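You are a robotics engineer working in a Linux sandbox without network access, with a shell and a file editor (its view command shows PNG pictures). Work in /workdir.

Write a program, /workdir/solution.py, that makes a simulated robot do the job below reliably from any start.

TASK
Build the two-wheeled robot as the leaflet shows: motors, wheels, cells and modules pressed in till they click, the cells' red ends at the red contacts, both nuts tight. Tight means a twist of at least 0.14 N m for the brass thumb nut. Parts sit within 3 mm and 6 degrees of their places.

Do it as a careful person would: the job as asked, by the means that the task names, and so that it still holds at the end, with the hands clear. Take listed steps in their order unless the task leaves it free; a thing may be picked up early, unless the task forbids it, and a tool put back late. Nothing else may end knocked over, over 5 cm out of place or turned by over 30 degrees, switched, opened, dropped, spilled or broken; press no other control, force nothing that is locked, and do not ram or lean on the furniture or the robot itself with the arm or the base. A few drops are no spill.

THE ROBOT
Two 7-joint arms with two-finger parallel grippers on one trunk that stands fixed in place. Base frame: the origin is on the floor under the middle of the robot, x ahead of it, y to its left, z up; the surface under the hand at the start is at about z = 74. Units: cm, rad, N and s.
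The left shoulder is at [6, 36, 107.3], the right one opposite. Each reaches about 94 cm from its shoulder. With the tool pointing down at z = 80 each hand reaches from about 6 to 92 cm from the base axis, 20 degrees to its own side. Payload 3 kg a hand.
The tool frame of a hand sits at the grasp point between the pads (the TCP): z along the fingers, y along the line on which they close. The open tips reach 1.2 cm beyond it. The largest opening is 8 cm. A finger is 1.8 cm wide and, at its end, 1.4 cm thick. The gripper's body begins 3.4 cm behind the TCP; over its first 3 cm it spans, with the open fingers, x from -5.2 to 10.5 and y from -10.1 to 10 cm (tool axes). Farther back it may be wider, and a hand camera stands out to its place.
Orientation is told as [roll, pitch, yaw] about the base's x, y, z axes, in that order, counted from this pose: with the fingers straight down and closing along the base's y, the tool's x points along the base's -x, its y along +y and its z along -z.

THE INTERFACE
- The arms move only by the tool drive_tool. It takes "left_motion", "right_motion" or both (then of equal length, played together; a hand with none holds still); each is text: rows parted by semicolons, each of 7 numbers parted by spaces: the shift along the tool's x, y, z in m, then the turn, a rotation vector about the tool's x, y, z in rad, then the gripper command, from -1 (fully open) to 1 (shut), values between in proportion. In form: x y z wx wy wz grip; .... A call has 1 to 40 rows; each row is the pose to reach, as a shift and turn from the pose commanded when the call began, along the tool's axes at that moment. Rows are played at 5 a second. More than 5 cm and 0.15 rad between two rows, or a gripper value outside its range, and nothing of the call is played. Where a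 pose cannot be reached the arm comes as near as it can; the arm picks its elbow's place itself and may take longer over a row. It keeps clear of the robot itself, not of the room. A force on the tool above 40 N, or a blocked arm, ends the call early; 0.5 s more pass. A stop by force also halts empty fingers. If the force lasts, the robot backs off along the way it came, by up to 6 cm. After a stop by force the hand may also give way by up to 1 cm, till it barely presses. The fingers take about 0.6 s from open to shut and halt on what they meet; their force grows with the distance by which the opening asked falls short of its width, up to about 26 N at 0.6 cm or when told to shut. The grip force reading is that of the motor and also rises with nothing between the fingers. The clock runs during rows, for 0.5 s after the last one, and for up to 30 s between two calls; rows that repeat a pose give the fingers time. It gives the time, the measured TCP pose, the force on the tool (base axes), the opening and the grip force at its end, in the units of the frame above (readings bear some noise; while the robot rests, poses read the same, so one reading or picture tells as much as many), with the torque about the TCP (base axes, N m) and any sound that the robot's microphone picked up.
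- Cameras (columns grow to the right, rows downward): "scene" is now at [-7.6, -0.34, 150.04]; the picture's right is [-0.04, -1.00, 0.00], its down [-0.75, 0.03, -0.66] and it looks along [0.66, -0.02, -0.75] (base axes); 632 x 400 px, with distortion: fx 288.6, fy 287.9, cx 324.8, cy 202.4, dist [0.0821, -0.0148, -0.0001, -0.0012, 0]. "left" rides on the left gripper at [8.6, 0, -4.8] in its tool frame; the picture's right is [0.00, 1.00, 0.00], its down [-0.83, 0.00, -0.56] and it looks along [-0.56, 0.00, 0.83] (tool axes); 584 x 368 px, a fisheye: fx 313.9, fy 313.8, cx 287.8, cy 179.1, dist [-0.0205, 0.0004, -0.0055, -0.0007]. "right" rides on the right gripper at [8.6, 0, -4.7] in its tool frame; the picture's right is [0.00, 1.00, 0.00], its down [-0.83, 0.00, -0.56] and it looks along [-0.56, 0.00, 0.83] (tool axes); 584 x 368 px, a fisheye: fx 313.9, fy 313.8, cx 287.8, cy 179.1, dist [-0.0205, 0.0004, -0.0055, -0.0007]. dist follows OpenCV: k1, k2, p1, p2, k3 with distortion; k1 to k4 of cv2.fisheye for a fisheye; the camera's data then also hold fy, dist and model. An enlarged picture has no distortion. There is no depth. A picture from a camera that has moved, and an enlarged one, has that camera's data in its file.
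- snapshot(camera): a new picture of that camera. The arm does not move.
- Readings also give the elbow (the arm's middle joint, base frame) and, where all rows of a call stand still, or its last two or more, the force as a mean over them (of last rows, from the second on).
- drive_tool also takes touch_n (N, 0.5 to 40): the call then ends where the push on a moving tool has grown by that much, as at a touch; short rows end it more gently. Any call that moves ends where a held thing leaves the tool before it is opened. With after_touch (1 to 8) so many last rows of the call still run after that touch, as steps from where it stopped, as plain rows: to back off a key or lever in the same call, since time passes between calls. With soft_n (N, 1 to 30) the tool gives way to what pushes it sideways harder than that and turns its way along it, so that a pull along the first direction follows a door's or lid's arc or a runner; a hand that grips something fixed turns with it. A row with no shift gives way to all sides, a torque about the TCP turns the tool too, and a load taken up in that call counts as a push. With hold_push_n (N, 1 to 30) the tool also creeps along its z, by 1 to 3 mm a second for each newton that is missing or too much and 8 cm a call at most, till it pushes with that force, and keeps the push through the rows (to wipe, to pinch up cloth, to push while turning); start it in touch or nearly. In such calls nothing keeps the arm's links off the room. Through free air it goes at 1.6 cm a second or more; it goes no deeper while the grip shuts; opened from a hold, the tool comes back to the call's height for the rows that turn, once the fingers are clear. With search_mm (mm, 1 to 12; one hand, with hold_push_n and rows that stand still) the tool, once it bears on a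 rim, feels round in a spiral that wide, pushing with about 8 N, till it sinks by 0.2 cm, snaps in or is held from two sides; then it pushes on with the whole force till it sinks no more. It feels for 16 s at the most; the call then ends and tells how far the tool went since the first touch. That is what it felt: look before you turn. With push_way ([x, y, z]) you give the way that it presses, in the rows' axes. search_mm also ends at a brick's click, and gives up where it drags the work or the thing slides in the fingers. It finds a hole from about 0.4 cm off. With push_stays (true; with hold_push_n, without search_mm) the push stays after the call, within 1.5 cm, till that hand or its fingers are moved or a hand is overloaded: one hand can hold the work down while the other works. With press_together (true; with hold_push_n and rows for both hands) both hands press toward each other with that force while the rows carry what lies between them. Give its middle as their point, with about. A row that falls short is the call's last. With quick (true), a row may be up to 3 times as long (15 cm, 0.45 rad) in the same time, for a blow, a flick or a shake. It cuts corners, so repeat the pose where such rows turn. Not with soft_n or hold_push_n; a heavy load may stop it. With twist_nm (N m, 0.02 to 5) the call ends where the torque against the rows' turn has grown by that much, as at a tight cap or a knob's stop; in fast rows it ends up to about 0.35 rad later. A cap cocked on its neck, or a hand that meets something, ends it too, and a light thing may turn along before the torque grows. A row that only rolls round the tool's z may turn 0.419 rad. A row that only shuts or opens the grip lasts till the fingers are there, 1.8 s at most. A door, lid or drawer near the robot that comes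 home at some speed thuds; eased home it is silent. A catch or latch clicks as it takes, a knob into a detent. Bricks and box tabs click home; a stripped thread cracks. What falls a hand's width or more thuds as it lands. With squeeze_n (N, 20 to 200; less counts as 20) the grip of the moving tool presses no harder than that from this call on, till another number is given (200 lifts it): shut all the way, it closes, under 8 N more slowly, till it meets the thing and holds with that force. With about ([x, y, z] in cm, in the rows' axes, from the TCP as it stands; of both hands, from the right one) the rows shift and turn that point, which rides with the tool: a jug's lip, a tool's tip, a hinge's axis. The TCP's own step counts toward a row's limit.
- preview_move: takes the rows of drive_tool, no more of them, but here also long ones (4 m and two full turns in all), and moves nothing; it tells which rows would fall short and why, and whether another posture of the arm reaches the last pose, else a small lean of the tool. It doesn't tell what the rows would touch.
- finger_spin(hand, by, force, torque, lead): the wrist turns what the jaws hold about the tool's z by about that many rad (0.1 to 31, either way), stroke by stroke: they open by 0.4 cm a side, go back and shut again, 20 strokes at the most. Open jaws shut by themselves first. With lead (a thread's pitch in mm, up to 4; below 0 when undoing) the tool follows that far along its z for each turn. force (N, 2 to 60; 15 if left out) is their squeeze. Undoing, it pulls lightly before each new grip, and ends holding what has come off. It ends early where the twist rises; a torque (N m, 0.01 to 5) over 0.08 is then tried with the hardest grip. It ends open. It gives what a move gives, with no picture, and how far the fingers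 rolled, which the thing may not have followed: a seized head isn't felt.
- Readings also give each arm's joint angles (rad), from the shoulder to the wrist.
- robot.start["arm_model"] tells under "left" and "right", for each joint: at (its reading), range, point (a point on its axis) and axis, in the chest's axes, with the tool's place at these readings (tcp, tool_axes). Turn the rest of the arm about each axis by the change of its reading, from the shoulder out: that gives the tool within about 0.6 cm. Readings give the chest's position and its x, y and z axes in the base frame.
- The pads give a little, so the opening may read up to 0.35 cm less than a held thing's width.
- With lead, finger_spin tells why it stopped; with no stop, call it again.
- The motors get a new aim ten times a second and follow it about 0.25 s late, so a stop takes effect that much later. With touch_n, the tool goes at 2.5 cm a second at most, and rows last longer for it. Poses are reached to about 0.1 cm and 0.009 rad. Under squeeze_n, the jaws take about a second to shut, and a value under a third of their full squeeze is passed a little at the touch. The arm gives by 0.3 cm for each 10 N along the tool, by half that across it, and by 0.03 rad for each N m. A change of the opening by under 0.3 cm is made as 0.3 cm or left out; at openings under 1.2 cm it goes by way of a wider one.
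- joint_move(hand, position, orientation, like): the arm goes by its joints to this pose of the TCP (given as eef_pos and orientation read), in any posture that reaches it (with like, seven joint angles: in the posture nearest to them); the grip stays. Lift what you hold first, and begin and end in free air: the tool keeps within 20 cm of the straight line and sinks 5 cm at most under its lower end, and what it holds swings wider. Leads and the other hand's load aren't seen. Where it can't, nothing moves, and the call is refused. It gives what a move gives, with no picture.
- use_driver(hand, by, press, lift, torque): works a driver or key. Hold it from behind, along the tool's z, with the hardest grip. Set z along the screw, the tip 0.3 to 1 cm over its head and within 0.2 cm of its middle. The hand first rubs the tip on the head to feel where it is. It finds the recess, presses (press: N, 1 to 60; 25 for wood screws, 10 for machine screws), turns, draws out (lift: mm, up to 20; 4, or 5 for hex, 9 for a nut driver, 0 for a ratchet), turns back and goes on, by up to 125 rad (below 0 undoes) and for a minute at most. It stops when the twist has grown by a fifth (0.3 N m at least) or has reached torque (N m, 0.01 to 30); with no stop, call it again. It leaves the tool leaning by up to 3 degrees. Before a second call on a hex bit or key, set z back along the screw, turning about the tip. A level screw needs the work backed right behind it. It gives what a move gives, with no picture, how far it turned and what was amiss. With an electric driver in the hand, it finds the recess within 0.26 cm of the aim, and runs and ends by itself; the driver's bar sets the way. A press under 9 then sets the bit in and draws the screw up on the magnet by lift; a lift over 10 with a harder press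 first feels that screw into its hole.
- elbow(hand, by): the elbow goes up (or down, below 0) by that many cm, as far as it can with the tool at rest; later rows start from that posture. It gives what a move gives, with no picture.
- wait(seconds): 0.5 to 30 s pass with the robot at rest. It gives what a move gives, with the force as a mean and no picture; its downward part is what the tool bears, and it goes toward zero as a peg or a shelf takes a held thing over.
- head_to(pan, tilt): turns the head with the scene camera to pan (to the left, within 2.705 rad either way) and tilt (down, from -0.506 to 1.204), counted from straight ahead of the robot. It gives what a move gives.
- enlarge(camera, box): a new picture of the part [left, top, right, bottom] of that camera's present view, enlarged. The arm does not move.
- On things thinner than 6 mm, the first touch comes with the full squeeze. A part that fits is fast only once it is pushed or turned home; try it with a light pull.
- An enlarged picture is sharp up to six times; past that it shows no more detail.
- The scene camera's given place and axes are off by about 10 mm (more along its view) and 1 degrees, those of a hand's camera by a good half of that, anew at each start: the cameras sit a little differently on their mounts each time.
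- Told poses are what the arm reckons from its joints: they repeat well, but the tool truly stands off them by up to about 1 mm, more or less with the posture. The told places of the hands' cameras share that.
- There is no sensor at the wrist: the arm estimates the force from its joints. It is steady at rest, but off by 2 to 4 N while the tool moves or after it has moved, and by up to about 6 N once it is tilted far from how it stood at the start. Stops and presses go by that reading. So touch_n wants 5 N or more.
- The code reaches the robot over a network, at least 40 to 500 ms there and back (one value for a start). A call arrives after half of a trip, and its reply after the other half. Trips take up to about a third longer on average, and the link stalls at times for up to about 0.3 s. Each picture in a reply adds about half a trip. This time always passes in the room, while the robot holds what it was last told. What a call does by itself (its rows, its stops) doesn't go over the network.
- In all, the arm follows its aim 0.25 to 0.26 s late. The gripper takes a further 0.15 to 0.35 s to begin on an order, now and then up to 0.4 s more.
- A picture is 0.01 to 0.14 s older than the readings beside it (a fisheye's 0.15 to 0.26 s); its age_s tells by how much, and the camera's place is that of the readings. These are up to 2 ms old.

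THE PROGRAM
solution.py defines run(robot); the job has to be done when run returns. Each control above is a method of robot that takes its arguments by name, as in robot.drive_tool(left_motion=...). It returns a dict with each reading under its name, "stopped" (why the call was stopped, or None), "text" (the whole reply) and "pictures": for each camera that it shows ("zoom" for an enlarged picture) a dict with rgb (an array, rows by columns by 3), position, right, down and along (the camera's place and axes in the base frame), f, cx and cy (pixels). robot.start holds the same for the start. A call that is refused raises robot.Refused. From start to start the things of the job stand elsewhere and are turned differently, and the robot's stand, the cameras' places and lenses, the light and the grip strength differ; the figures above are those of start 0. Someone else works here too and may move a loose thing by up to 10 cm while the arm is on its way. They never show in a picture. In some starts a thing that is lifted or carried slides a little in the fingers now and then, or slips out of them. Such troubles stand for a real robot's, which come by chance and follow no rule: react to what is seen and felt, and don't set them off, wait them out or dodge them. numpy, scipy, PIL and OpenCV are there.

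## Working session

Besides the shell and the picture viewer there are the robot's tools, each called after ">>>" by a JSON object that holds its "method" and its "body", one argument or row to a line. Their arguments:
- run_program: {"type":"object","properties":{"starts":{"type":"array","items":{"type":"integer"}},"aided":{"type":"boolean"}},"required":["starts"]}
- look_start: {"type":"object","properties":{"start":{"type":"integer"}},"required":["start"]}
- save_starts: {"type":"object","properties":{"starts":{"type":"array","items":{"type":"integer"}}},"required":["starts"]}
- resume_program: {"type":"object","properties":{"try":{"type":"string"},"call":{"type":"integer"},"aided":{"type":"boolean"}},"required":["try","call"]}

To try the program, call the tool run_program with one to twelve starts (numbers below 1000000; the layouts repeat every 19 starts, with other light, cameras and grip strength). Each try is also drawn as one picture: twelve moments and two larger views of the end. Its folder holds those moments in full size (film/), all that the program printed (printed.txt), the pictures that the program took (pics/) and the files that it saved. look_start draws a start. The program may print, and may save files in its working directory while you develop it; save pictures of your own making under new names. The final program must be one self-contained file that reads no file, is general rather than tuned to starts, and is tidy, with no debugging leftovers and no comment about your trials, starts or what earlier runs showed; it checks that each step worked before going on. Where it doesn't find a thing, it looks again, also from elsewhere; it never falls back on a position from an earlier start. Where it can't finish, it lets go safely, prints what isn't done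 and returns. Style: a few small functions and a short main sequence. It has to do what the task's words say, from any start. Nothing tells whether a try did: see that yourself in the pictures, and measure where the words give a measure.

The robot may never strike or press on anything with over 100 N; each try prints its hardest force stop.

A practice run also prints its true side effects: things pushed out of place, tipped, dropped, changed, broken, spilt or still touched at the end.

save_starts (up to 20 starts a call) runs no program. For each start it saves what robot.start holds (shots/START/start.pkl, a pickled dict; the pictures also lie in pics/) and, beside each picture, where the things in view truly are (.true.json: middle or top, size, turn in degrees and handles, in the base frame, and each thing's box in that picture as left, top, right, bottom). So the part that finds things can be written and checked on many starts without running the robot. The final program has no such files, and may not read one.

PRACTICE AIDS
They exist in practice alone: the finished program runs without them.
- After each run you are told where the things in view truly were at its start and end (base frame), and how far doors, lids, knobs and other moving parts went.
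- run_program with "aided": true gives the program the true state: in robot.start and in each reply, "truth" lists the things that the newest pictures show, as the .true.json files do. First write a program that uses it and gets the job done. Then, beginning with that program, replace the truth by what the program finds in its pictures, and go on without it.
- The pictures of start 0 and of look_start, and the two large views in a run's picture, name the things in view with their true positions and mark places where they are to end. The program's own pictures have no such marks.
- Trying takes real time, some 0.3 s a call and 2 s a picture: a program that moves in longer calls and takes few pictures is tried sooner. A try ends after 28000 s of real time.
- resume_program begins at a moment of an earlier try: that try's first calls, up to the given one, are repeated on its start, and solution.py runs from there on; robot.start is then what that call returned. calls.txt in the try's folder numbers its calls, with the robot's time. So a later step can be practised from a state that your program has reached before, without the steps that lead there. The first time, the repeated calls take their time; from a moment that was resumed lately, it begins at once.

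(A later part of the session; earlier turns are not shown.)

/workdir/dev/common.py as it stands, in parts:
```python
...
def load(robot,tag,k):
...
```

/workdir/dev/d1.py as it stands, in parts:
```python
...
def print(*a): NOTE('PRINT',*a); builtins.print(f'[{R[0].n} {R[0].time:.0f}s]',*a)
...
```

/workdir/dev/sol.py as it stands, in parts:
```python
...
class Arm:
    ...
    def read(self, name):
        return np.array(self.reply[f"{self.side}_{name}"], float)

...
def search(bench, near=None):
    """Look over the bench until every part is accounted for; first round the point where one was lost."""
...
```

>>> {"method": "run_program", "body": {
  "starts": [0,1,10,11,12,13],
  "aided": true
}}

```text
start 0: the program ran to its end; ended at 865 s after 434 calls; force stops 0; side effects: none; picture: runs/026_start0/film.png
truly, at the start (base frame, cm): tall spacer middle [81.4, 1.0, 75.4], turned 143.0 degrees; tall spacer middle [52.0, 11.6, 75.4], turned -16.0 degrees; carrier deck middle [77.7, -19.6, 75.5], turned -90.0 degrees; yellow drive motor middle [56.1, 17.9, 75.1], turned -102.0 degrees; drive wheel middle [71.5, 19.0, 77.0], turned 90.0 degrees; blue drive motor middle [47.5, -0.9, 75.1], turned -11.0 degrees; drive wheel middle [71.5, -11.0, 77.0], turned 90.0 degrees; long battery cell middle [46.4, 24.1, 74.9], turned -146.0 degrees; long battery cell middle [78.1, 35.3, 74.9], turned 161.0 degrees; brass thumb nut middle [75.6, 25.7, 74.8], turned -127.0 degrees; brass thumb nut middle [84.7, 35.8, 74.8], turned 134.0 degrees; buzzer module middle [64.5, -10.5, 74.9], turned -103.0 degrees; main controller module middle [50.8, -21.5, 74.6], turned 14.0 degrees; motor driver module middle [58.3, -24.6, 75.0], turned -61.0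 degrees; screen module middle [63.9, -21.7, 74.6], turned -90.0 degrees; distance sensor middle [79.7, -10.7, 74.8], turned -103.0 degrees
truly, at the end (base frame, cm): tall spacer middle [81.4, 1.0, 75.4], turned 143.0 degrees; tall spacer middle [52.0, 11.6, 75.4], turned -16.0 degrees; carrier deck middle [77.7, -19.6, 75.5], turned -90.0 degrees; yellow drive motor middle [39.4, 10.8, 75.1], turned -180.0 degrees; drive wheel middle [71.5, 19.0, 77.0], turned 90.0 degrees; blue drive motor middle [47.5, -0.9, 75.1], turned -11.0 degrees; drive wheel middle [71.5, -11.0, 77.0], turned 90.0 degrees; long battery cell middle [46.4, 24.1, 74.9], turned -146.0 degrees; long battery cell middle [78.1, 35.3, 74.9], turned 161.0 degrees; brass thumb nut middle [75.6, 25.7, 74.8], turned -127.0 degrees; brass thumb nut middle [84.7, 35.8, 74.8], turned 134.0 degrees; buzzer module middle [64.5, -10.5, 74.9], turned -103.0 degrees; main controller module middle [50.8, -21.5, 74.6], turned 14.0 degrees; motor driver module middle [58.3, -24.6, 75.0], turned -61.0 degrees; screen module middle [63.9, -21.7, 74.6], turned -90.0 degrees; distance sensor middle [79.7, -10.7, 74.8], turned -103.0 degrees
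[58 122s] yellow motor: dropped on purpose
[431 856s] Stopped: the yellow motor could not be mounted. Not done: yellow motor, blue motor, wheel, wheel, cell, cell, spacer, spacer, deck, nut, nut, screen, driver, buzzer, sensor, controller.

start 1: the program ran to its end; ended at 1275 s after 570 calls; force stops 0; side effects: none; picture: runs/026_start1/film.png
truly, at the start (base frame, cm): tall spacer middle [42.9, 23.2, 75.4], turned 43.0 degrees; tall spacer middle [76.2, 0.3, 75.4], turned -68.0 degrees; carrier deck middle [70.5, -26.8, 75.7], turned -84.0 degrees; yellow drive motor middle [49.3, 12.1, 75.1], turned 50.0 degrees; drive wheel middle [66.5, 14.0, 77.0], turned 90.0 degrees; blue drive motor middle [40.3, -7.0, 75.1], turned 69.0 degrees; drive wheel middle [66.5, -16.0, 77.0], turned 90.0 degrees; long battery cell middle [39.9, 11.9, 74.9], turned 2.0 degrees; long battery cell middle [57.3, 23.5, 75.2], turned -90.0 degrees; brass thumb nut middle [73.5, 8.8, 74.8], turned -177.0 degrees; brass thumb nut middle [61.6, 26.1, 74.8], turned -156.0 degrees; buzzer module middle [77.9, -4.5, 74.9], turned -45.0 degrees; main controller module middle [60.3, -41.3, 74.6], turned 28.0 degrees; motor driver module middle [51.5, -32.4, 75.0], turned -118.0 degrees; screen module middle [47.4, -8.7, 74.6], turned 104.0 degrees; distance sensor middle [58.7, 15.0, 74.8], turned -29.0 degrees
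truly, at the end (base frame, cm): 
[82 176s] blue motor: dropped on purpose
[94 203s] blue motor: it was not gripped as meant
[206 407s] blue motor: it does not sit in its place
[255 501s] blue motor: no hand finds room to take it
[286 572s] blue motor: it was not gripped as meant
[296 600s] blue motor: no hand finds room to take it
[320 658s] blue motor: no hand finds room to take it
[366 788s] blue motor: no hand finds room to take it
[391 841s] blue motor: no hand finds room to take it
[419 911s] blue motor: no hand finds room to take it
[443 965s] blue motor: no hand finds room to take it
[489 1087s] blue motor: no hand finds room to take it
[513 1141s] blue motor: no hand finds room to take it
[537 1192s] blue motor: no hand finds room to take it
[567 1267s] Stopped: the blue motor could not be mounted. Not done: blue motor, wheel, wheel, cell, cell, spacer, spacer, deck, nut, nut, screen, driver, buzzer, sensor, controller.

start 10: the program ran to its end; ended at 3598 s after 1310 calls; force stops 0; side effects: none; picture: runs/026_start10/film.png
truly, at the start (base frame, cm): tall spacer middle [79.6, 15.1, 75.4], turned -10.0 degrees; tall spacer middle [53.5, 9.8, 75.4], turned -109.0 degrees; carrier deck middle [72.8, -30.1, 75.5], turned -91.0 degrees; yellow drive motor middle [43.2, -6.8, 75.1], turned -131.0 degrees; drive wheel middle [66.5, 9.0, 77.0], turned 90.0 degrees; blue drive motor middle [58.8, -13.9, 75.1], turned 78.0 degrees; drive wheel middle [66.5, -21.0, 77.0], turned 90.0 degrees; long battery cell middle [52.7, 18.5, 75.2], turned -90.0 degrees; long battery cell middle [57.3, 18.5, 75.2], turned -90.0 degrees; brass thumb nut middle [61.3, 23.8, 74.8], turned 58.0 degrees; brass thumb nut middle [70.8, 24.5,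 74.8], turned -93.0 degrees; buzzer module middle [81.2, -15.8, 74.9], turned -19.0 degrees; main controller module middle [39.0, -22.0, 74.6], turned 169.0 degrees; motor driver module middle [59.7, -35.9, 75.0], turned 168.0 degrees; screen module middle [59.0, -25.5, 74.6], turned -74.0 degrees; distance sensor middle [42.6, -13.7, 74.8], turned -173.0 degrees
truly, at the end (base frame, cm): tall spacer middle [56.6, -6.1, 78.5], turned -79.0 degrees; tall spacer middle [57.0, -4.8, 77.8], turned -100.0 degrees; carrier deck middle [72.8, -30.1, 75.5], turned -91.0 degrees; yellow drive motor middle [59.6, -2.6, 78.2], turned -90.0 degrees; drive wheel middle [57.5, -0.5, 78.2], turned 0.0 degrees; blue drive motor middle [59.6, -9.4, 78.2], turned -90.0 degrees; drive wheel middle [57.5, -11.6, 78.2], turned 180.0 degrees; long battery cell middle [64.7, -6.0, 78.0], turned -90.0 degrees; long battery cell middle [67.8, -6.0, 78.0], turned -90.0 degrees; brass thumb nut middle [61.3, 23.8, 74.8], turned 58.0 degrees; brass thumb nut middle [70.8, 24.5, 74.8], turned -93.0 degrees; buzzer module middle [81.2, -15.8, 74.9], turned -19.0 degrees; main controller module middle [39.0, -22.0, 74.6], turned 169.0 degrees; motor driver module middle [59.7, -35.9, 75.0], turned 168.0 degrees; screen module middle [59.0, -25.5, 74.6], turned -74.0 degrees; distance sensor middle [42.6, -13.7, 74.8], turned -173.0 degrees
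[68 166s] yellow motor: dropped on purpose
[109 253s] blue motor: dropped on purpose
[115 262s] blue motor: no hand finds room to take it
[180 431s] blue motor: it slipped out of the fingers
[239 547s] wheel: dropped on purpose
[310 696s] wheel: dropped on purpose
[344 769s] wheel: it is not where it was
[381 839s] wheel: it could not be lined up
[440 1011s] wheel: it does not go in
[491 1128s] cell: dropped on purpose
[538 1221s] cell: dropped on purpose
[604 1356s] spacer: dropped on purpose
[688 1631s] spacer: no hand finds room to take it
[779 1906s] spacer: no hand finds room to take it
[812 1999s] spacer: it is not where it was
[844 2102s] spacer: no hand finds room to take it
[875 2193s] spacer: it is not where it was
[925 2337s] spacer: no hand finds room to take it
[956 2429s] spacer: it is not where it was
[970 2480s] spacer: it is not where it was
[998 2578s] spacer: it is not where it was
[1047 2722s] spacer: it is not where it was
[1061 2769s] spacer: it is not where it was
[1113 2997s] spacer: it is not where it was
[1141 3067s] spacer: no hand finds room to take it
[1177 3175s] spacer: no hand finds room to take it
[1208 3272s] spacer: it is not where it was
[1227 3339s] spacer: no hand finds room to take it
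[1307 3583s] spacer: no hand finds room to take it
[1307 3583s] Stopped: the spacer could not be mounted. Not done: spacer, deck, nut, nut, screen, driver, buzzer, sensor, controller.

start 11: the program ran to its end; ended at 1209 s after 513 calls; force stops 0; side effects: none; picture: runs/026_start11/film.png
truly, at the start (base frame, cm): tall spacer middle [76.7, 29.4, 75.4], turned -33.0 degrees; tall spacer middle [42.3, 9.3, 75.4], turned -169.0 degrees; carrier deck middle [70.7, -26.7, 75.7], turned -88.0 degrees; yellow drive motor middle [52.4, 11.1, 75.1], turned 165.0 degrees; drive wheel middle [66.5, 14.0, 77.0], turned 90.0 degrees; blue drive motor middle [47.8, -0.5, 75.1], turned 147.0 degrees; drive wheel middle [66.5, -16.0, 77.0], turned 90.0 degrees; long battery cell middle [39.6, 17.6, 74.9], turned 18.0 degrees; long battery cell middle [45.1, 33.5, 74.9], turned 152.0 degrees; brass thumb nut middle [82.2, 24.7, 74.8], turned 108.0 degrees; brass thumb nut middle [68.7, 29.5, 74.8], turned -12.0 degrees; buzzer module middle [65.2, 6.3, 74.9], turned -168.0 degrees; main controller module middle [50.4, -27.5, 74.6], turned 19.0 degrees; motor driver module middle [51.2, -15.5, 75.0], turned 120.0 degrees; screen module middle [60.0, -17.3, 74.6], turned 32.0 degrees; distance sensor middle [30.3, -24.6, 74.8], turned 110.0 degrees
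truly, at the end (base frame, cm): tall spacer middle [76.7, 29.4, 75.4], turned -33.0 degrees; tall spacer middle [42.3, 9.3, 75.4], turned -169.0 degrees; carrier deck middle [70.7, -26.7, 75.7], turned -88.0 degrees; yellow drive motor middle [34.0, -7.0, 75.1], turned 180.0 degrees; drive wheel middle [66.5, 14.0, 77.0], turned 90.0 degrees; blue drive motor middle [47.8, -0.5, 75.1], turned 147.0 degrees; drive wheel middle [66.5, -16.0, 77.0], turned 90.0 degrees; long battery cell middle [39.6, 17.6, 74.9], turned 18.0 degrees; long battery cell middle [45.1, 33.5, 74.9], turned 152.0 degrees; brass thumb nut middle [82.2, 24.7, 74.8], turned 108.0 degrees; brass thumb nut middle [68.7, 29.5, 74.8], turned -12.0 degrees; buzzer module middle [65.2, 6.3, 74.9], turned -168.0 degrees; main controller module middle [50.4, -27.5, 74.6], turned 19.0 degrees; motor driver module middle [51.2, -15.5, 75.0], turned 120.0 degrees; screen module middle [60.0, -17.3, 74.6], turned 32.0 degrees; distance sensor middle [30.3, -24.6, 74.8], turned 110.0 degrees
[57 120s] yellow motor: dropped on purpose
[77 167s] yellow motor: no hand finds room to take it
[104 228s] yellow motor: the fingers met something
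[112 245s] yellow motor: no hand finds room to take it
[139 311s] yellow motor: no hand finds room to take it
[167 376s] yellow motor: no hand finds room to take it
[195 443s] yellow motor: no hand finds room to take it
[228 526s] yellow motor: the fingers met something
[256 602s] yellow motor: no hand finds room to take it
[284 682s] yellow motor: no hand finds room to take it
[509 1198s] Stopped: the yellow motor could not be mounted. Not done: yellow motor, blue motor, wheel, wheel, cell, cell, spacer, spacer, deck, nut, nut, screen, driver, buzzer, sensor, controller.

start 12: the program ran to its end; ended at 833 s after 403 calls; force stops 0; side effects: none; picture: runs/026_start12/film.png
truly, at the start (base frame, cm): tall spacer middle [51.4, 14.2, 75.4], turned 180.0 degrees; tall spacer middle [71.6, 2.6, 75.4], turned 166.0 degrees; carrier deck middle [75.0, -33.7, 75.7], turned -84.0 degrees; yellow drive motor middle [49.0, -7.7, 75.1], turned -163.0 degrees; drive wheel middle [71.5, 9.0, 77.0], turned 90.0 degrees; blue drive motor middle [53.4, -24.1, 75.1], turned 123.0 degrees; drive wheel middle [71.5, -21.0, 77.0], turned 90.0 degrees; long battery cell middle [46.0, 21.0, 74.9], turned 22.0 degrees; long battery cell middle [64.3, 10.1, 74.9], turned -131.0 degrees; brass thumb nut middle [82.3, 9.2, 74.8], turned -40.0 degrees; brass thumb nut middle [74.5, 15.4, 74.8], turned -113.0 degrees; buzzer module middle [83.1, -8.3, 74.9], turned -21.0 degrees; main controller module middle [41.6, -36.1, 74.6], turned -30.0 degrees; motor driver module middle [62.4, -35.4, 75.0], turned 10.0 degrees; screen module middle [73.3, -14.3, 74.6], turned -83.0 degrees; distance sensor middle [61.0, -16.7, 74.8], turned 147.0 degrees
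truly, at the end (base frame, cm): tall spacer middle [51.4, 14.2, 75.4], turned 180.0 degrees; tall spacer middle [71.6, 2.6, 75.4], turned 166.0 degrees; carrier deck middle [75.0, -33.7, 75.7], turned -84.0 degrees; yellow drive motor middle [45.3, 2.6, 75.1], turned -89.0 degrees; drive wheel middle [71.5, 9.0, 77.0], turned 90.0 degrees; blue drive motor middle [53.4, -24.1, 75.1], turned 123.0 degrees; drive wheel middle [71.5, -21.0, 77.0], turned 90.0 degrees; long battery cell middle [46.0, 21.0, 74.9], turned 22.0 degrees; long battery cell middle [64.3, 10.1, 74.9], turned -131.0 degrees; brass thumb nut middle [82.3, 9.2, 74.8], turned -40.0 degrees; brass thumb nut middle [74.5, 15.4, 74.8], turned -113.0 degrees; buzzer module middle [83.1, -8.3, 74.9], turned -21.0 degrees; main controller module middle [41.6, -36.1, 74.6], turned -30.0 degrees; motor driver module middle [62.4, -35.4, 75.0], turned 10.0 degrees; screen module middle [73.3, -14.3, 74.6], turned -83.0 degrees; distance sensor middle [61.0, -16.7, 74.8], turned 147.0 degrees
[57 116s] yellow motor: dropped on purpose
[83 188s] yellow motor: it is not where it was
[220 475s] yellow motor: it is not where it was
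[274 576s] yellow motor: it does not go in
[399 820s] Stopped: the yellow motor could not be mounted. Not done: yellow motor, blue motor, wheel, wheel, cell, cell, spacer, spacer, deck, nut, nut, screen, driver, buzzer, sensor, controller.

start 13: the program ran to its end; ended at 3676 s after 1529 calls; force stops 1, the hardest at 67 N; side effects: none; picture: runs/026_start13/film.png
truly, at the start (base frame, cm): tall spacer middle [71.7, 20.0, 75.4], turned 143.0 degrees; tall spacer middle [72.2, 8.7, 75.4], turned -14.0 degrees; carrier deck middle [75.0, -27.1, 75.7], turned -78.0 degrees; yellow drive motor middle [54.0, 8.1, 75.1], turned -127.0 degrees; drive wheel middle [71.5, 14.0, 77.0], turned 90.0 degrees; blue drive motor middle [63.3, -12.4, 75.1], turned -128.0 degrees; drive wheel middle [71.5, -16.0, 77.0], turned 90.0 degrees; long battery cell middle [57.7, 23.5, 75.2], turned -90.0 degrees; long battery cell middle [71.4, 24.2, 74.9], turned -6.0 degrees; brass thumb nut middle [78.4, 17.5, 74.8], turned -62.0 degrees; brass thumb nut middle [82.8, 25.2, 74.8], turned -81.0 degrees; buzzer module middle [77.1, -8.7, 74.9], turned 54.0 degrees; main controller module middle [47.7, -30.7, 74.6], turned 1.0 degrees; motor driver module middle [58.5, -19.1, 75.0], turned 76.0 degrees; screen module middle [54.6, -12.3, 74.6], turned 142.0 degrees; distance sensor middle [47.8, -12.7, 74.8], turned -35.0 degrees
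truly, at the end (base frame, cm): tall spacer middle [61.9, -1.0, 81.4], turned 99.0 degrees; tall spacer middle [62.0, -1.0, 78.6], turned -151.0 degrees; carrier deck middle [75.0, -27.1, 75.7], turned -78.0 degrees; yellow drive motor middle [65.0, 2.4, 78.5], turned -91.0 degrees; drive wheel middle [63.0, 4.5, 78.4], turned -1.0 degrees; blue drive motor middle [65.0, -4.4, 78.5], turned -90.0 degrees; drive wheel middle [62.9, -6.6, 78.4], turned 180.0 degrees; long battery cell middle [73.2, -1.1, 78.6], turned -90.0 degrees; long battery cell middle [70.1, -1.1, 78.4], turned -90.0 degrees; brass thumb nut middle [78.4, 17.5, 74.8], turned -62.0 degrees; brass thumb nut middle [82.8, 25.2, 74.8], turned -81.0 degrees; buzzer module middle [77.1, -8.7, 74.9], turned 54.0 degrees; main controller module middle [47.7, -30.7, 74.6], turned 1.0 degrees; motor driver module middle [58.5, -19.1, 75.0], turned 76.0 degrees; screen module middle [54.6, -12.3, 74.6], turned 142.0 degrees; distance sensor middle [47.8, -12.7, 74.8], turned -35.0 degrees
[57 120s] yellow motor: dropped on purpose
[63 129s] yellow motor: no hand finds room to take it
[114 217s] blue motor: it slipped out of the fingers
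[154 283s] wheel: dropped on purpose
[160 297s] wheel: the right arm was held up
[209 383s] wheel: dropped on purpose
[241 455s] wheel: it is not where it was
[299 564s] cell: dropped on purpose
[350 652s] cell: dropped on purpose
[389 724s] cell: it does not sit in its place
[408 764s] cell: it is not where it was
[429 805s] spacer: dropped on purpose
[467 873s] spacer: it does not sit in its place
[520 990s] spacer: it does not go in
[524 994s] spacer: no hand finds room to take it
[586 1154s] spacer: no hand finds room to take it
[632 1272s] spacer: no hand finds room to take it
[683 1404s] spacer: no hand finds room to take it
[733 1544s] spacer: no hand finds room to take it
[783 1681s] spacer: no hand finds room to take it
[830 1802s] spacer: no hand finds room to take it
[886 1959s] spacer: no hand finds room to take it
[933 2085s] spacer: no hand finds room to take it
[993 2246s] spacer: no hand finds room to take it
[1066 2442s] spacer: no hand finds room to take it
[1110 2559s] spacer: no hand finds room to take it
[1164 2698s] spacer: no hand finds room to take it
[1215 2840s] spacer: no hand finds room to take it
[1269 2982s] spacer: no hand finds room to take it
[1321 3124s] spacer: no hand finds room to take it
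[1376 3263s] spacer: no hand finds room to take it
[1424 3378s] spacer: no hand finds room to take it
[1474 3516s] spacer: no hand finds room to take it
[1526 3663s] spacer: no hand finds room to take it
[1526 3663s] Stopped: the spacer could not be mounted. Not done: spacer, deck, nut, nut, screen, driver, buzzer, sensor, controller.
```

```bash
cd /workdir; show(){ grep -E 'DROP|FALLEN|plan |PRINT|sight|SLID' runs/026_start$1/log.txt | sed -e 's/  */ /g; s/-0\. /0 /g; s/yellow motor/YM/; s/blue motor/BM/; s/ [0-9]*s\]/]/; s/gap 0.6 //; s/ work.*//' | sed -n "$2" | cut -c1-150; }; echo 0; show 0 '3,19p'; echo 12; show 12 '3,22p'; echo 11; show 11 '3,18p'
```

```text
0
[57] DROP YM u 0.60 f 0.76 [-5.02 6.94 8. ]
[58] PRINT YM: dropped on purpose
[61] meas YM [ 0.33 0. -1. -0.35 -3.41 0.05] seen 0.27 sup 250
[63] meas YM [-0.08 -0.37 -0.27 5.15 -3.7 0.02] seen 0.05 sup 38
[65] meas YM [-0.09 -0.61 0.2 4.27 1.77 -1.5 ] seen 0.09 sup 97
[66] meas YM [ 0.1 0.05 -0.52 11.34 9.03 0.25] seen 0.07 sup 57
[68] meas YM [ 0.08 0.22 0.61 -0.78 0.21 0.55] seen 0.04 sup 51
[74] FALLEN YM [-0.74 13.61 -1.94] up [ 0. 0 -1.] yaw -56 seen 0.70 q 2.36 truth [-0.11 13.99 -2.11] tilt 180 yaw 34.0
[74] plan YM [-0.74 13.61 -1.94] [ 0. 0 -1.] gc 8.0 left cost 15.4 relay w 6.5 leans 10 10
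[76] sight YM [ 0.02 0.01 -0.03 -0.11 -0.02 0.22] 0.66
[94] FALLEN YM [-28.11 7.14 -1.94] up [0 0. -1.] yaw 53 seen 0.74 q 2.58 truth [-28.6 7.56 -2.11] tilt 180 yaw 143.0
[94] plan YM [-28.11 7.14 -1.94] [0 0. -1.] gc 4.0 left cost 27.2 relay w 6.5 leans 50 30
[96] sight YM [ 0.08 -0.06 -0.01 0.02 -0.02 0.17] 0.72
[110] FALLEN YM [-28.07 6.93 -2.91] up [ 0.01 -1. 0.03] yaw -0 seen 0.75 q 2.28 truth [-28.1 6.96 -2.31] tilt 90 yaw -177.0
[110] plan YM [-28.07 6.93 -2.91] [ 0.01 -1. 0.03] gc 6.0 left cost 19.6 relay w 6.5 leans 29 51
[112] sight YM [ 0.05 0.05 0.06 -0.04 0.17 0.91] 0.65
[130] FALLEN YM [-26.2 6.91 -1.97] up [ 0. 0. -1.] yaw 90 seen 0.75 q 2.59 truth [-26.8 6.96 -2.11] tilt 180 yaw -180.0
12
[56] DROP YM u 0.85 f 0.88 [-5.25 2.48 8. ]
[57] PRINT YM: dropped on purpose
[60] meas YM [ 0.03 -0.35 0 2.74 4.34 -0.41] seen 0.16 sup 169
[63] meas YM [-0.32 0.29 -0.05 3.08 2.63 1.01] seen 0.13 sup 147
[66] meas YM [ 0.03 0.19 0.36 2.18 -3.03 1.84] seen 0.08 sup 86
[68] meas YM [-0.3 0.26 -0.1 1.88 1.95 1.49] seen 0.14 sup 142
[70] meas YM [ 0.08 0.21 0.27 2.15 -2.94 1.88] seen 0.07 sup 75
[74] FALLEN YM [-3.89 0.83 0.72] up [-0.03 -0.36 -0.93] yaw -9 seen 0.52 q 2.01 truth [-4.21 1.5 1.67] tilt 20 yaw -100.0
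[76] FALLEN YM [-4.25 1.72 1.05] up [-0.07 -0.88 0.48] yaw -9 seen 0.54 q 1.08 truth [-4.21 1.5 1.67] tilt 20 yaw -100.0
[78] FALLEN YM [-3.77 1.06 0.04] up [ 0.02 -0.93 0.36] yaw -5 seen 0.45 q 2.37 truth [-4.21 1.5 1.67] tilt 20 yaw -100.0
[78] plan YM [-4.25 1.72 1.05] [-0.07 -0.88 0.48] gc 6.0 left cost 17.5 relay w 6.5 gap 0.3 leans 12 50
[81] sight YM [ 0.11 -0.17 0.37 -22.02 2.26 2.17] 0.55
[81] plan YM [-4.2 1.45 0.93] [-0.05 -0.99 0.11] gc 2.3 left cost 39.8 relay w 6.5 gap 1.1 leans 34 50
[83] sight YM [0. 0. 0. 0. 0. 0.] 0.41
[83] PRINT YM: it is not where it was
[89] FALLEN YM [-2.83 1.72 -0.45] up [ 0.58 -0.58 0.58] yaw -9 seen 0.23 q 2.09 truth [-4.21 1.47 1.6 ] tilt 20 yaw -100.0
[91] FALLEN YM [-4.27 1.51 0.95] up [-0.04 -0.99 0.11] yaw -7 seen 0.51 q 2.17 truth [-4.21 1.47 1.6 ] tilt 20 yaw -100.0
[93] FALLEN YM [-4.92 1.52 0.22] up [-1. 0. 0.] yaw 17 seen 0.38 q 0.55 truth [-4.21 1.47 1.6 ] tilt 20 yaw -100.0
[93] plan YM [-4.27 1.51 0.95] [-0.04 -0.99 0.11] gc 6.0 left cost 21.0 relay w 6.5 leans 4 56
[95] sight YM [ 0.05 0.09 -0.08 -0.06 0.05 -0.25] 0.51
11
[56] DROP YM u 0.76 f 0.95 [-2.74 4.03 8. ]
[57] PRINT YM: dropped on purpose
[62] meas YM [-0.09 -0.24 -0.11 -4.27 3.58 0.71] seen 0.13 sup 109
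[65] meas YM [-0.19 -0.04 0.2 3.53 2.08 -0.04] seen 0.10 sup 96
[69] meas YM [-0.21 0.02 0.31 4.09 2.79 -0.44] seen 0.10 sup 101
[73] FALLEN YM [-0.9 -0.98 0.35] up [-0.12 -0.99 -0.04] yaw -74 seen 0.43 q 2.08 truth [-1.82 1.63 1.43] tilt 87 yaw 90.0
[75] FALLEN YM [ 0.26 -1.67 -1.97] up [-0.25 -0.97 0 ] yaw -75 seen 0.00 q 0.00 truth [-1.82 1.63 1.43] tilt 87 yaw 90.0
[77] FALLEN YM [-0.37 0.35 0.16] up [-0.77 -0.2 0.61] yaw -35 seen 0.46 q 1.85 truth [-1.82 1.63 1.43] tilt 87 yaw 90.0
[77] PRINT YM: no hand finds room to take it
[100] FALLEN YM [-1.75 1.59 0.86] up [ 0.16 -0.99 -0.05] yaw 108 seen 0.55 q 1.46 truth [-1.77 1.43 1.59] tilt 87 yaw 90.0
[100] plan YM [-1.75 1.59 0.86] [ 0.16 -0.99 -0.05] gc 8.0 right cost 42.6 relay w 2.2 gap 1.1 leans 3 24
[102] sight YM [-0.03 -0.03 0. 0.06 0 0.36] 0.57
[104] PRINT YM: the fingers met something
[110] FALLEN YM [-0.86 -1.04 0.2 ] up [-0.1 -0.99 -0.11] yaw -74 seen 0.42 q 2.13 truth [-1.77 1.43 1.59] tilt 87 yaw 90.0
[112] FALLEN YM [-0.95 -0.12 -0.49] up [-0.34 -0.94 -0.04] yaw -68 seen 0.56 q 1.50 truth [-1.77 1.43 1.59] tilt 87 yaw 90.0
[112] PRINT YM: no hand finds room to take it
```

```bash
cd /workdir; cat > dev/slips.py <<'E'
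import glob,re,pickle,numpy as np,sys
for d in sorted(glob.glob('/workdir/runs/0*_start*')):
    try: L=open(d+'/log.txt').read().split('\n')
    except: continue
    if int(d.split('/')[-1][:3])<int(sys.argv[1]): continue
    calls={int(l.split()[0]):(float(l.split()[1]),l.split()[3]) for l in open(d+'/calls.txt') if l[0].isdigit()}
    for i,l in enumerate(L):
        if 'left the tool' in l:
            n=int(l[1:].split()[0]); pos=np.array(eval(re.search(r'pos (\[[^]]*\])',l).group(1))); row=re.search(r'row (\d+)',l).group(1)
            s=[x for x in L[:i] if ' sight ' in x][-1]; p=[x for x in L[:i] if ' plan ' in x][-1]; ns=int(s[1:].split()[0])
            S=pickle.load(open(d+'/st_0.pkl','rb')); C=S['arms'][0]['frame'][:3,3]
            at=np.array([float(v) for v in re.search(r'plan [a-z ]*\[([^]]*)\]',p).group(1).split()])
            print(d[-11:],re.search(r'plan ([a-z ]*)',p).group(1),'row',row,'from',at.round(0),'to',(pos-C).round(1),'calls',[round(calls[k][0]-calls[k-1][0],1) for k in range(max(ns+1,n-3),n+1) if k in calls and k-1 in calls])
E
python dev/slips.py 14
```

```text
/016_start2 cell  row 10 from [-27.  13.  -2.] to [-17.5   8.9   7.3] calls [1.0, 1.9, 1.7, 2.7]
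/016_start2 spacer  row 7 from [13.  5. -2.] to [11.9  4.9  8.2] calls [1.3, 1.5, 4.3, 1.9]
/016_start9 yellow motor  row 9 from [-6. 14. -2.] to [-23.7  -3.    3. ] calls [2.0, 2.1, 1.8, 2.7]
/022_start2 cell  row 13 from [-28.  13.  -2.] to [-14.    7.9   8.3] calls [1.9, 1.8, 1.6, 3.4]
/022_start2 deck  row 5 from [  9. -24.  -1.] to [  9.2 -24.2   2.3] calls [0.8, 0.9, 2.0, 1.6]
/022_start2 deck  row 12 from [  9. -24.  -1.] to [ 2.2 -8.7  7.4] calls [0.9, 1.9, 1.7, 3.1]
/022_start9 yellow motor  row 5 from [-23.  -3.  -2.] to [-23.7  -2.7   1.5] calls [1.1, 1.0, 1.7, 2.0]
/022_start9 cell  row 4 from [-27.  13.  -2.] to [-26.9  12.8   8.2] calls [1.8, 2.1, 1.9, 1.7]
/022_start9 cell  row 4 from [-4. 25. -2.] to [-8.2 20.6  3.8] calls [1.9, 1.6, 1.8, 1.7]
/022_start9 cell  row 9 from [-23.   6.  -2.] to [-13.4   3.7   8.2] calls [2.1, 2.1, 1.9, 2.4]
/022_start9 cell  row 5 from [-23.   6.  -2.] to [-22.8   6.    1.5] calls [1.1, 1.1, 2.1, 2.1]
/022_start9 cell  row 10 from [-23.   6.  -2.] to [-10.1   3.1   8.3] calls [1.9, 2.2, 1.8, 2.9]
/022_start9 driver  row 4 from [  4. -34.  -2.] to [  3.6 -34.6   8. ] calls [1.0, 1.7, 1.8, 1.5]
026_start10 blue motor  row 9 from [-12.  -6.  -2.] to [-18.2   5.    4.5] calls [1.0, 1.9, 1.8, 2.7]
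026_start13 blue motor  row 5 from [ -4. -12.  -2.] to [ -3.5 -11.4   1.1] calls [1.7, 1.7, 1.4, 1.3]
```

```bash
cd /workdir; cat > dev/sh.sh <<'E'
# sh.sh RUN START from to [regex]: compact log between calls
awk -v a=$3 -v b=$4 '{n=substr($1,2)+0; if(n>=a&&n<=b) print}' /workdir/runs/0$1_start$2/log.txt | grep -E "${5:-DROP|FALLEN|plan |PRINT|sight|SLID}" | sed -e 's/  */ /g; s/-0\. /0 /g; s/yellow motor/YM/; s/blue motor/BM/; s/ [0-9]*s\]/]/; s/gap 0.6 //; s/ work.*//; s/\[ /[/g' | cut -c1-${6:-140}
E
chmod +x dev/sh.sh; echo 10; dev/sh.sh 26 10 68 135 'DROP|FALLEN|plan |PRINT'; dev/sh.sh 26 10 238 470 'DROP|FALLEN|plan |PRINT';
```

```text
10
[68] PRINT YM: dropped on purpose
[74] FALLEN YM [-17.8 -0.85 -1.95] up [0 0. 1.] yaw -130 seen 0.73 q 2.22 truth [-18.1 -0.52 -2.03] tilt 0 yaw 140.0
[74] plan YM [-17.8 -0.85 -1.95] [0 0. 1.] gc 0.3 left cost 0.7 direct w 1.9 leans 0 0
[98] plan BM [-2.53 -7.15 -1.93] [0 0 1.] gc 2.0 right cost 6.9 relay w 6.5 leans 0 0
[108] DROP BM u 0.82 f 0.86 [-17.85 4.87 8. ]
[109] PRINT BM: dropped on purpose
[115] FALLEN BM [-10.79 -4.94 -3.16] up [-0.01 0.99 -0.12] yaw -35 seen 0.61 q 2.37 truth [-11. -5.02 -2.03] tilt 0 yaw -126.0
[115] PRINT BM: no hand finds room to take it
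[238] DROP wheel u 0.93 f 0.92 [-2.14 -8.7 8. ]
[239] PRINT wheel: dropped on purpose
[255] FALLEN wheel [-0.72 -10.83 -2.25] up [0 1. 0.] yaw -0 seen 0.72 q 2.10 truth [-0.61 -10.83 -2.33] tilt 180 yaw 125.0
[255] plan wheel [-0.72 -10.83 -2.25] [0 1. 0.] gc 4.0 right cost 15.7 relay w 5.39 leans 30 60
[267] plan wheel [-21. 9. -0.34] [0. 0. 1.] gc 0.0 left cost 2.4 direct w 5.39 leans 10 10
[301] plan wheel [5.05 14.93 -0.05] [0 0 1.] gc 0.0 left cost 1.4 direct w 5.39 leans 0 0
[309] DROP wheel u 0.05 f 0.78 [-2.1 8.84 8. ]
[310] PRINT wheel: dropped on purpose
[326] FALLEN wheel [-3.84 12.48 -2.29] up [0 1. -0.] yaw -0 seen 0.75 q 2.22 truth [-3.78 12.58 -2.34] tilt 180 yaw 90.0
[326] plan wheel [-3.84 12.48 -2.29] [0 1. -0.] gc 4.0 left cost 15.4 relay w 5.39 leans 30 60
[342] plan wheel [-21. 9. -0.34] [0. 0. 1.] gc 0.0 left cost 2.5 direct w 5.39 leans 0 0
[344] PRINT wheel: it is not where it was
[350] FALLEN wheel [-17.43 8.79 -2.28] up [0 -1. 0.] yaw 0 seen 0.79 q 2.55 truth [-17.39 8.9 -2.34] tilt 0 yaw 77.0
[350] plan wheel [-17.43 8.79 -2.28] [0 -1. 0.] gc 0.2 right cost 8.3 direct w 5.39 leans 30 60
[381] PRINT wheel: it could not be lined up
[410] FALLEN wheel [-21.07 9.01 -2.28] up [0 -1. -0.] yaw 0 seen 0.79 q 2.53 truth [-20.99 9.11 -2.34] tilt 0 yaw 63.0
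[412] FALLEN buzzer [-8.59 2.35 -2.13] up [-1. -0.1 0. ] yaw 21 seen 0.00 q 0.00 truth [19.78 -9.76 -2.24] tilt 0 yaw -19.0
[414] FALLEN buzzer [-8.94 -2.16 -1.14] up [-1. 0.02 -0.09] yaw -105 seen 0.46 q 0.53 truth [19.78 -9.76 -2.24] tilt 0 yaw -19.0
[416] FALLEN buzzer [-8.58 -1.66 -2.13] up [-1. -0.1 0. ] yaw 21 seen 0.00 q 0.00 truth [19.78 -9.76 -2.24] tilt 0 yaw -19.0
[418] FALLEN buzzer [-8.58 -1.66 -2.13] up [-1. -0.1 0. ] yaw 21 seen 0.00 q 0.00 truth [19.78 -9.76 -2.24] tilt 0 yaw -19.0
[418] plan wheel [-21.07 9.01 -2.28] [0 -1. -0.] gc 0.2 left cost 8.5 direct w 5.39 leans 30 60
[440] PRINT wheel: it does not go in
[451] FALLEN wheel [-20.84 9.79 -2.23] up [0 -1. -0.] yaw 0 seen 0.81 q 2.47 truth [-20.89 9.91 -2.34] tilt 0 yaw 48.0
[451] plan wheel [-20.84 9.79 -2.23] [0 -1. -0.] gc 0.2 right cost 10.3 direct w 5.39 leans 30 60
```

```bash
cd /workdir; echo 1; dev/sh.sh 26 1 80 260 'DROP|FALLEN|plan |PRINT|check' | head -24; echo 13; dev/sh.sh 26 13 153 162 '.' 250 | head; dev/sh.sh 26 13 348 525 'DROP|FALLEN|plan |PRINT|check|passed' 150
```

```text
1
[81] DROP BM u 0.10 f 0.53 [-11.51 -4.78 8. ]
[82] PRINT BM: dropped on purpose
[88] FALLEN BM [-13.29 -3.71 -2.82] up [0.01 1. -0.07] yaw 99 seen 0.76 q 2.01 truth [-13.38 -3.69 -2.17] tilt 90 yaw 96.0
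[88] plan BM [-13.29 -3.71 -2.82] [0.01 1. -0.07] gc 2.3 left cost 35.0 relay w 6.5 gap 1.1 leans 4 14
[94] PRINT BM: it was not gripped as meant
[101] FALLEN BM [-15.17 -5.02 -2.85] up [0.01 1. -0.01] yaw 36 seen 0.68 q 2.11 truth [-15.28 -4.99 -2.17] tilt 90 yaw 33.0
[101] plan BM [-15.17 -5.02 -2.85] [0.01 1. -0.01] gc 2.3 right cost 9.7 relay w 6.5 leans 1 14
[118] FALLEN BM [-27.42 -0.66 -2.78] up [0.01 1. 0 ] yaw -29 seen 0.69 q 2.30 truth [-27.48 -0.57 -2.17] tilt 90 yaw -32.0
[118] plan BM [-27.42 -0.66 -2.78] [0.01 1. 0 ] gc 6.0 right cost 20.5 relay w 6.5 leans 30 50
[138] FALLEN BM [-26.24 -0.85 -2.7 ] up [0. 0.99 -0.14] yaw -90 seen 0.70 q 2.58 truth [-26.48 -0.78 -1.97] tilt 180 yaw -1.0
[138] plan BM [-26.24 -0.85 -2.7 ] [0. 0.99 -0.14] gc 6.0 left cost 20.7 relay w 6.5 leans 48 32
[143] plan BM [-26.49 -0.96 -2.58] [0.01 0.96 0.27] gc 2.3 left cost 13.7 relay w 6.5 gap 0.3 leans 44 30
[159] plan BM [-27. -1. -1.93] [0. 0 1.] gc 0.3 left cost 1.4 direct w 1.9 leans 0 0
[161] plan BM [-28.25 0.06 -1.96] [0 0 1.] gc 0.3 left cost 1.4 direct w 1.9 leans 0 0
[188] check BM [0.04 -0.03 0. -0.03 -0.2 0.04] 0.52 False
[199] check BM [0 0.01 0.03 -0.01 -0.07 0.04] 0.6 False
[206] PRINT BM: it does not sit in its place
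[209] check BM [-0.01 0. 0.04 -0.01 -0.11 -0.02] 0.58 False
[220] check BM [-0.01 0.02 0.03 -0.01 -0.06 0.05] 0.61 False
[251] FALLEN BM [-0.69 -3.1 -0.45] up [0.58 0.58 -0.58] yaw 11 seen 0.22 q 1.60 truth [-1.98 -3.31 1.13] tilt 180 yaw 90.0
[253] FALLEN BM [-1.81 -3.57 0.5 ] up [0.04 0.96 0.29] yaw -0 seen 0.45 q 1.82 truth [-1.98 -3.31 1.13] tilt 180 yaw 90.0
[255] FALLEN BM [-1.44 -4.99 -1.97] up [-0.25 0.97 0. ] yaw -10 seen 0.61 q 2.01 truth [-1.98 -3.31 1.13] tilt 180 yaw 90.0
[255] PRINT BM: no hand finds room to take it
13
[153] DROP wheel u 0.85 f 0.94 [-2.09 -8.76 8. ]
[154] PRINT wheel: dropped on purpose
[157] meas wheel [0.13 -0.58 0.28 10.79 -0.26 1.54] seen 0.20 sup 213
[157] check wheel [0.2 -0.56 0.23 10.75 -0.28 1.56] 0.2 False
[159] meas wheel [0.18 0.01 0.05 0.01 0 -0.06] seen 0.37 sup 208
[159] check wheel [0.2 0.04 0.06 0.05 0 -0.13] 0.37 False
[160] {} pos [62.63, -9.39, 80.61] F [1.3, 2.2, 5.3] w 1.0 | stopped in row 24 (right hand): the force on the tool passed its limit at 67 N (the readings are from after the stop); the commanded pose is now the measured one | 
[160] PRINT wheel: the right arm was held up
[349] DROP cell u 0.55 f 0.65 [-17.57 10.17 8. ]
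[350] PRINT cell: dropped on purpose
[356] FALLEN cell [-19.86 6.38 -2.15] up [0 0. 1.] yaw 56 seen 0.78 q 2.57 truth [-19.73 6.18 -2.3 ] tilt 149 yaw -34.0
[356] plan cell [-19.86 6.38 -2.15] [0 0. 1.] gc 0.1 right cost 0.7 direct w 6.5 leans 0 0
[380] check cell [0.27 -0.15 -0.01 0.05 0.02 0.15] 0.34 False
[382] check cell [0.31 -0.2 0.06 -1.72 -1.29 -1.03] 0.16 False
[384] check cell [0.34 0.08 0.18 -2.29 1.76 1.09] 0.17 False
[385] check cell [0.21 0.06 0.3 -0.11 -0.04 2.95] 0.16 False
[387] check cell [0. 0.02 0.11 -5.97 -4.24 0.64] 0.18 False
[389] check cell [0.25 0.02 0.34 -1.36 0.94 1.57] 0.17 False
[389] PRINT cell: it does not sit in its place
[392] check cell [0.15 -0.01 0.53 0.43 -0.22 0.38] 0.18 False
[394] check cell [0.14 -0.05 0.09 1.83 1.64 -2.35] 0.14 False
[396] check cell [0.18 0.03 0.31 -0.4 0.28 -0.15] 0.13 False
[397] check cell [0.19 0.01 0.39 -0.6 0.28 2.96] 0.18 False
[399] check cell [-0.03 0.02 0.14 -6.21 -4.57 0.15] 0.19 False
[401] check cell [-0.05 -0.15 -0.15 -0.02 0.02 -0.54] 0.08 False
[405] FALLEN cell [9.93 -0.99 -2.11] up [0. 0. 1.] yaw 0 seen 0.61 q 2.82 truth [7.22 -0.05 2.01] tilt 150 yaw -90.0
[405] plan cell [9.93 -0.99 -2.11] [0. 0. 1.] gc 0.1 right cost 2.1 direct w 6.5 leans 0 0
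[408] PRINT cell: it is not where it was
[411] check cell [0.01 0.01 0.55 0.1 -2.18 -0.36] 0.54 False
[420] plan spacer [5.25 20.85 -1.63] [0 0 1.] gc 0.0 left cost 0.3 direct w 1.4 leans 0 0
[428] DROP spacer u 0.60 f 0.33 [2.25 14.64 9.02]
[429] PRINT spacer: dropped on purpose
[435] FALLEN spacer [0.71 11.63 -1.66] up [0 0. -1.] yaw -180 seen 0.75 q 1.59 truth [0.86 11.39 -1.8 ] tilt 0 yaw 120.0
[435] plan spacer [5.74 9.66 -1.63] [0 0. 1.] gc 0.0 left cost 1.1 direct w 1.4 leans 0 0
[463] check spacer [0.38 0.14 0.16 -0.29 -0.81 1.42] 0.46 False
[465] check spacer [0.29 -0.1 0.11 0.24 -1.13 -1.04] 0.59 False
[467] check spacer [0.77 -0.35 -0.32 -2.01 -3.85 1.27] 0.52 False
[467] PRINT spacer: it does not sit in its place
[470] check spacer [0.34 0.22 -0.41 8.28 5.88 1.53] 0.57 False
[472] check spacer [0.31 -0.11 0.15 0.6 -1.21 -1.14] 0.6 False
[474] check spacer [0.66 -0.26 -0.24 -1.66 -3.57 1.56] 0.51 False
[478] FALLEN spacer [4.68 2.19 -2.34] up [-0.38 0.92 0 ] yaw -173 seen 0.00 q 0.00 truth [-4.23 -0.21 1.4 ] tilt 2 yaw -151.0
[485] FALLEN spacer [-19.01 -9.83 -2.92] up [-0.25 0.96 -0.15] yaw 118 seen 0.14 q 0.71 truth [-4.28 -0.04 1.51] tilt 2 yaw -151.0
[487] FALLEN spacer [-18.15 -9.93 -2.33] up [-0.38 0.92 0. ] yaw 60 seen 0.22 q 0.21 truth [-4.28 -0.04 1.51] tilt 2 yaw -151.0
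[489] FALLEN spacer [-18.67 -9.23 -1.99] up [-0.97 0. 0.26] yaw -1 seen 0.18 q 1.39 truth [-4.28 -0.04 1.51] tilt 2 yaw -151.0
[491] FALLEN spacer [19.03 -19.38 -2.33] up [-0.38 0.92 0. ] yaw -4 seen 0.43 q 0.60 truth [-4.28 -0.04 1.51] tilt 2 yaw -151.0
[493] FALLEN spacer [18.97 -20.43 -1.99] up [-0.97 0 0.26] yaw 89 seen 0.29 q 0.66 truth [-4.28 -0.04 1.51] tilt 2 yaw -151.0
[495] FALLEN spacer [19.05 -19.26 -2.33] up [-0.38 0.92 0 ] yaw 176 seen 0.22 q 0.22 truth [-4.28 -0.04 1.51] tilt 2 yaw -151.0
[495] plan spacer [0.71 11.63 -1.66] [0 0. -1.] gc 0.3 right cost 1.0 direct w 1.4 leans 0 0
[520] PRINT spacer: it does not go in
[524] check spacer [0.19 0.02 0.2 0.51 0.53 0.09] 0.49 False
[524] PRINT spacer: no hand finds room to take it
```

```bash
cd /workdir; dev/sh.sh 26 10 326 490 'meas|sight|touch|short|search_mm|out of reach' 170 | grep -v FALLEN | sed -e 's/sup [0-9]*//' | head -40
```

```text
[328] sight wheel [0.04 -0.06 -0.12 0.02 0.25 0. ] 0.7
[338] meas wheel [-0.06 0.06 -1.59 -0.03 6.82 0.58] seen 0.71 
[340] {'touch_n': 6} pos [41.18, 2.64, 78.8] F [-1.5, -0.8, 0.1] w 5.3 | | 
[344] sight wheel [0. 0. 0. 0. 0. 0.] 0.21
[354] sight wheel [0.06 -0.09 -0.08 -0.11 -0.07 0 ] 0.74
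[361] meas wheel [0.01 0.11 -0.09 -0.03 -0.02 -0.02] seen 0.67 
[366] meas wheel [-0.05 -0.16 -0.05 -19.71 -0.07 0.47] seen 0.35 
[371] meas wheel [0.05 0.18 0.03 19.99 0.01 -0.43] seen 0.68 
[376] meas wheel [-0.01 -0.22 -0.04 -19.28 -0.2 0.6 ] seen 0.32 
[381] meas wheel [-0.02 0.18 0.1 19.3 -0.07 -0.5 ] seen 0.65 
[383] meas wheel [-0.01 -0.08 -0.05 -0.21 0.02 -0.09] seen 0.55 
[385] {'touch_n': 6} pos [40.39, 2.48, 75.95] F [-1.2, -0.3, -0.8] w 5.28 | | 
[420] sight wheel [0.03 -0.01 -0.06 0.32 0.08 0. ] 0.74
[427] meas wheel [0.08 -0.14 -0.86 2.28 -0.09 -0.73] seen 0.47 
[433] meas wheel [0.07 0.03 0.01 0 0 0 ] seen 0.44 
[437] {'touch_n': 8} pos [57.43, 1.42, 79.49] F [0.9, -0.2, -0.2] w 5.29 | touch7 | 
[438] {'hold_push_n': 10, 'search_mm': 3} pos [57.4, 1.37, 79.45] F [-3.0, 8.4, 0.4] w 5.29 | | the left tool went since the first touch: [-0.02, -0.03, -0.03]
[439] {'touch_n': 6} pos [57.41, 1.4, 79.38] F [-1.2, 0.7, 0.6] w 5.29 | touch3 | 
[443] meas wheel [0.05 0.02 0.06 -0.02 0.11 0.05] seen 0.52 
[445] {'touch_n': 6} pos [40.5, 4.12, 76.01] F [-1.5, -0.7, 1.2] w 5.29 | touch5 | 
[455] sight wheel [0.01 -0.02 -0.14 -0.16 0.01 0. ] 0.73
[463] meas wheel [-0.09 0.15 -0.11 -0.02 -0.17 -0.41] seen 0.71 
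[469] meas wheel [0. 0.04 -0.05 0.03 -0.09 -0.21] seen 0.73 
[474] {'touch_n': 8} pos [57.45, 0.67, 78.87] F [2.6, 1.8, 0.8] w 5.29 | touch9 | 
[474] short 0.1266399798189104
[475] {'touch_n': 22} pos [57.44, 0.55, 78.9] F [0.4, 0.5, 0.2] w 5.29 | touch11 | heard: snap
[481] sight cell [0. -0.05 -0.02 0.16 0. -0.01] 0.65
```

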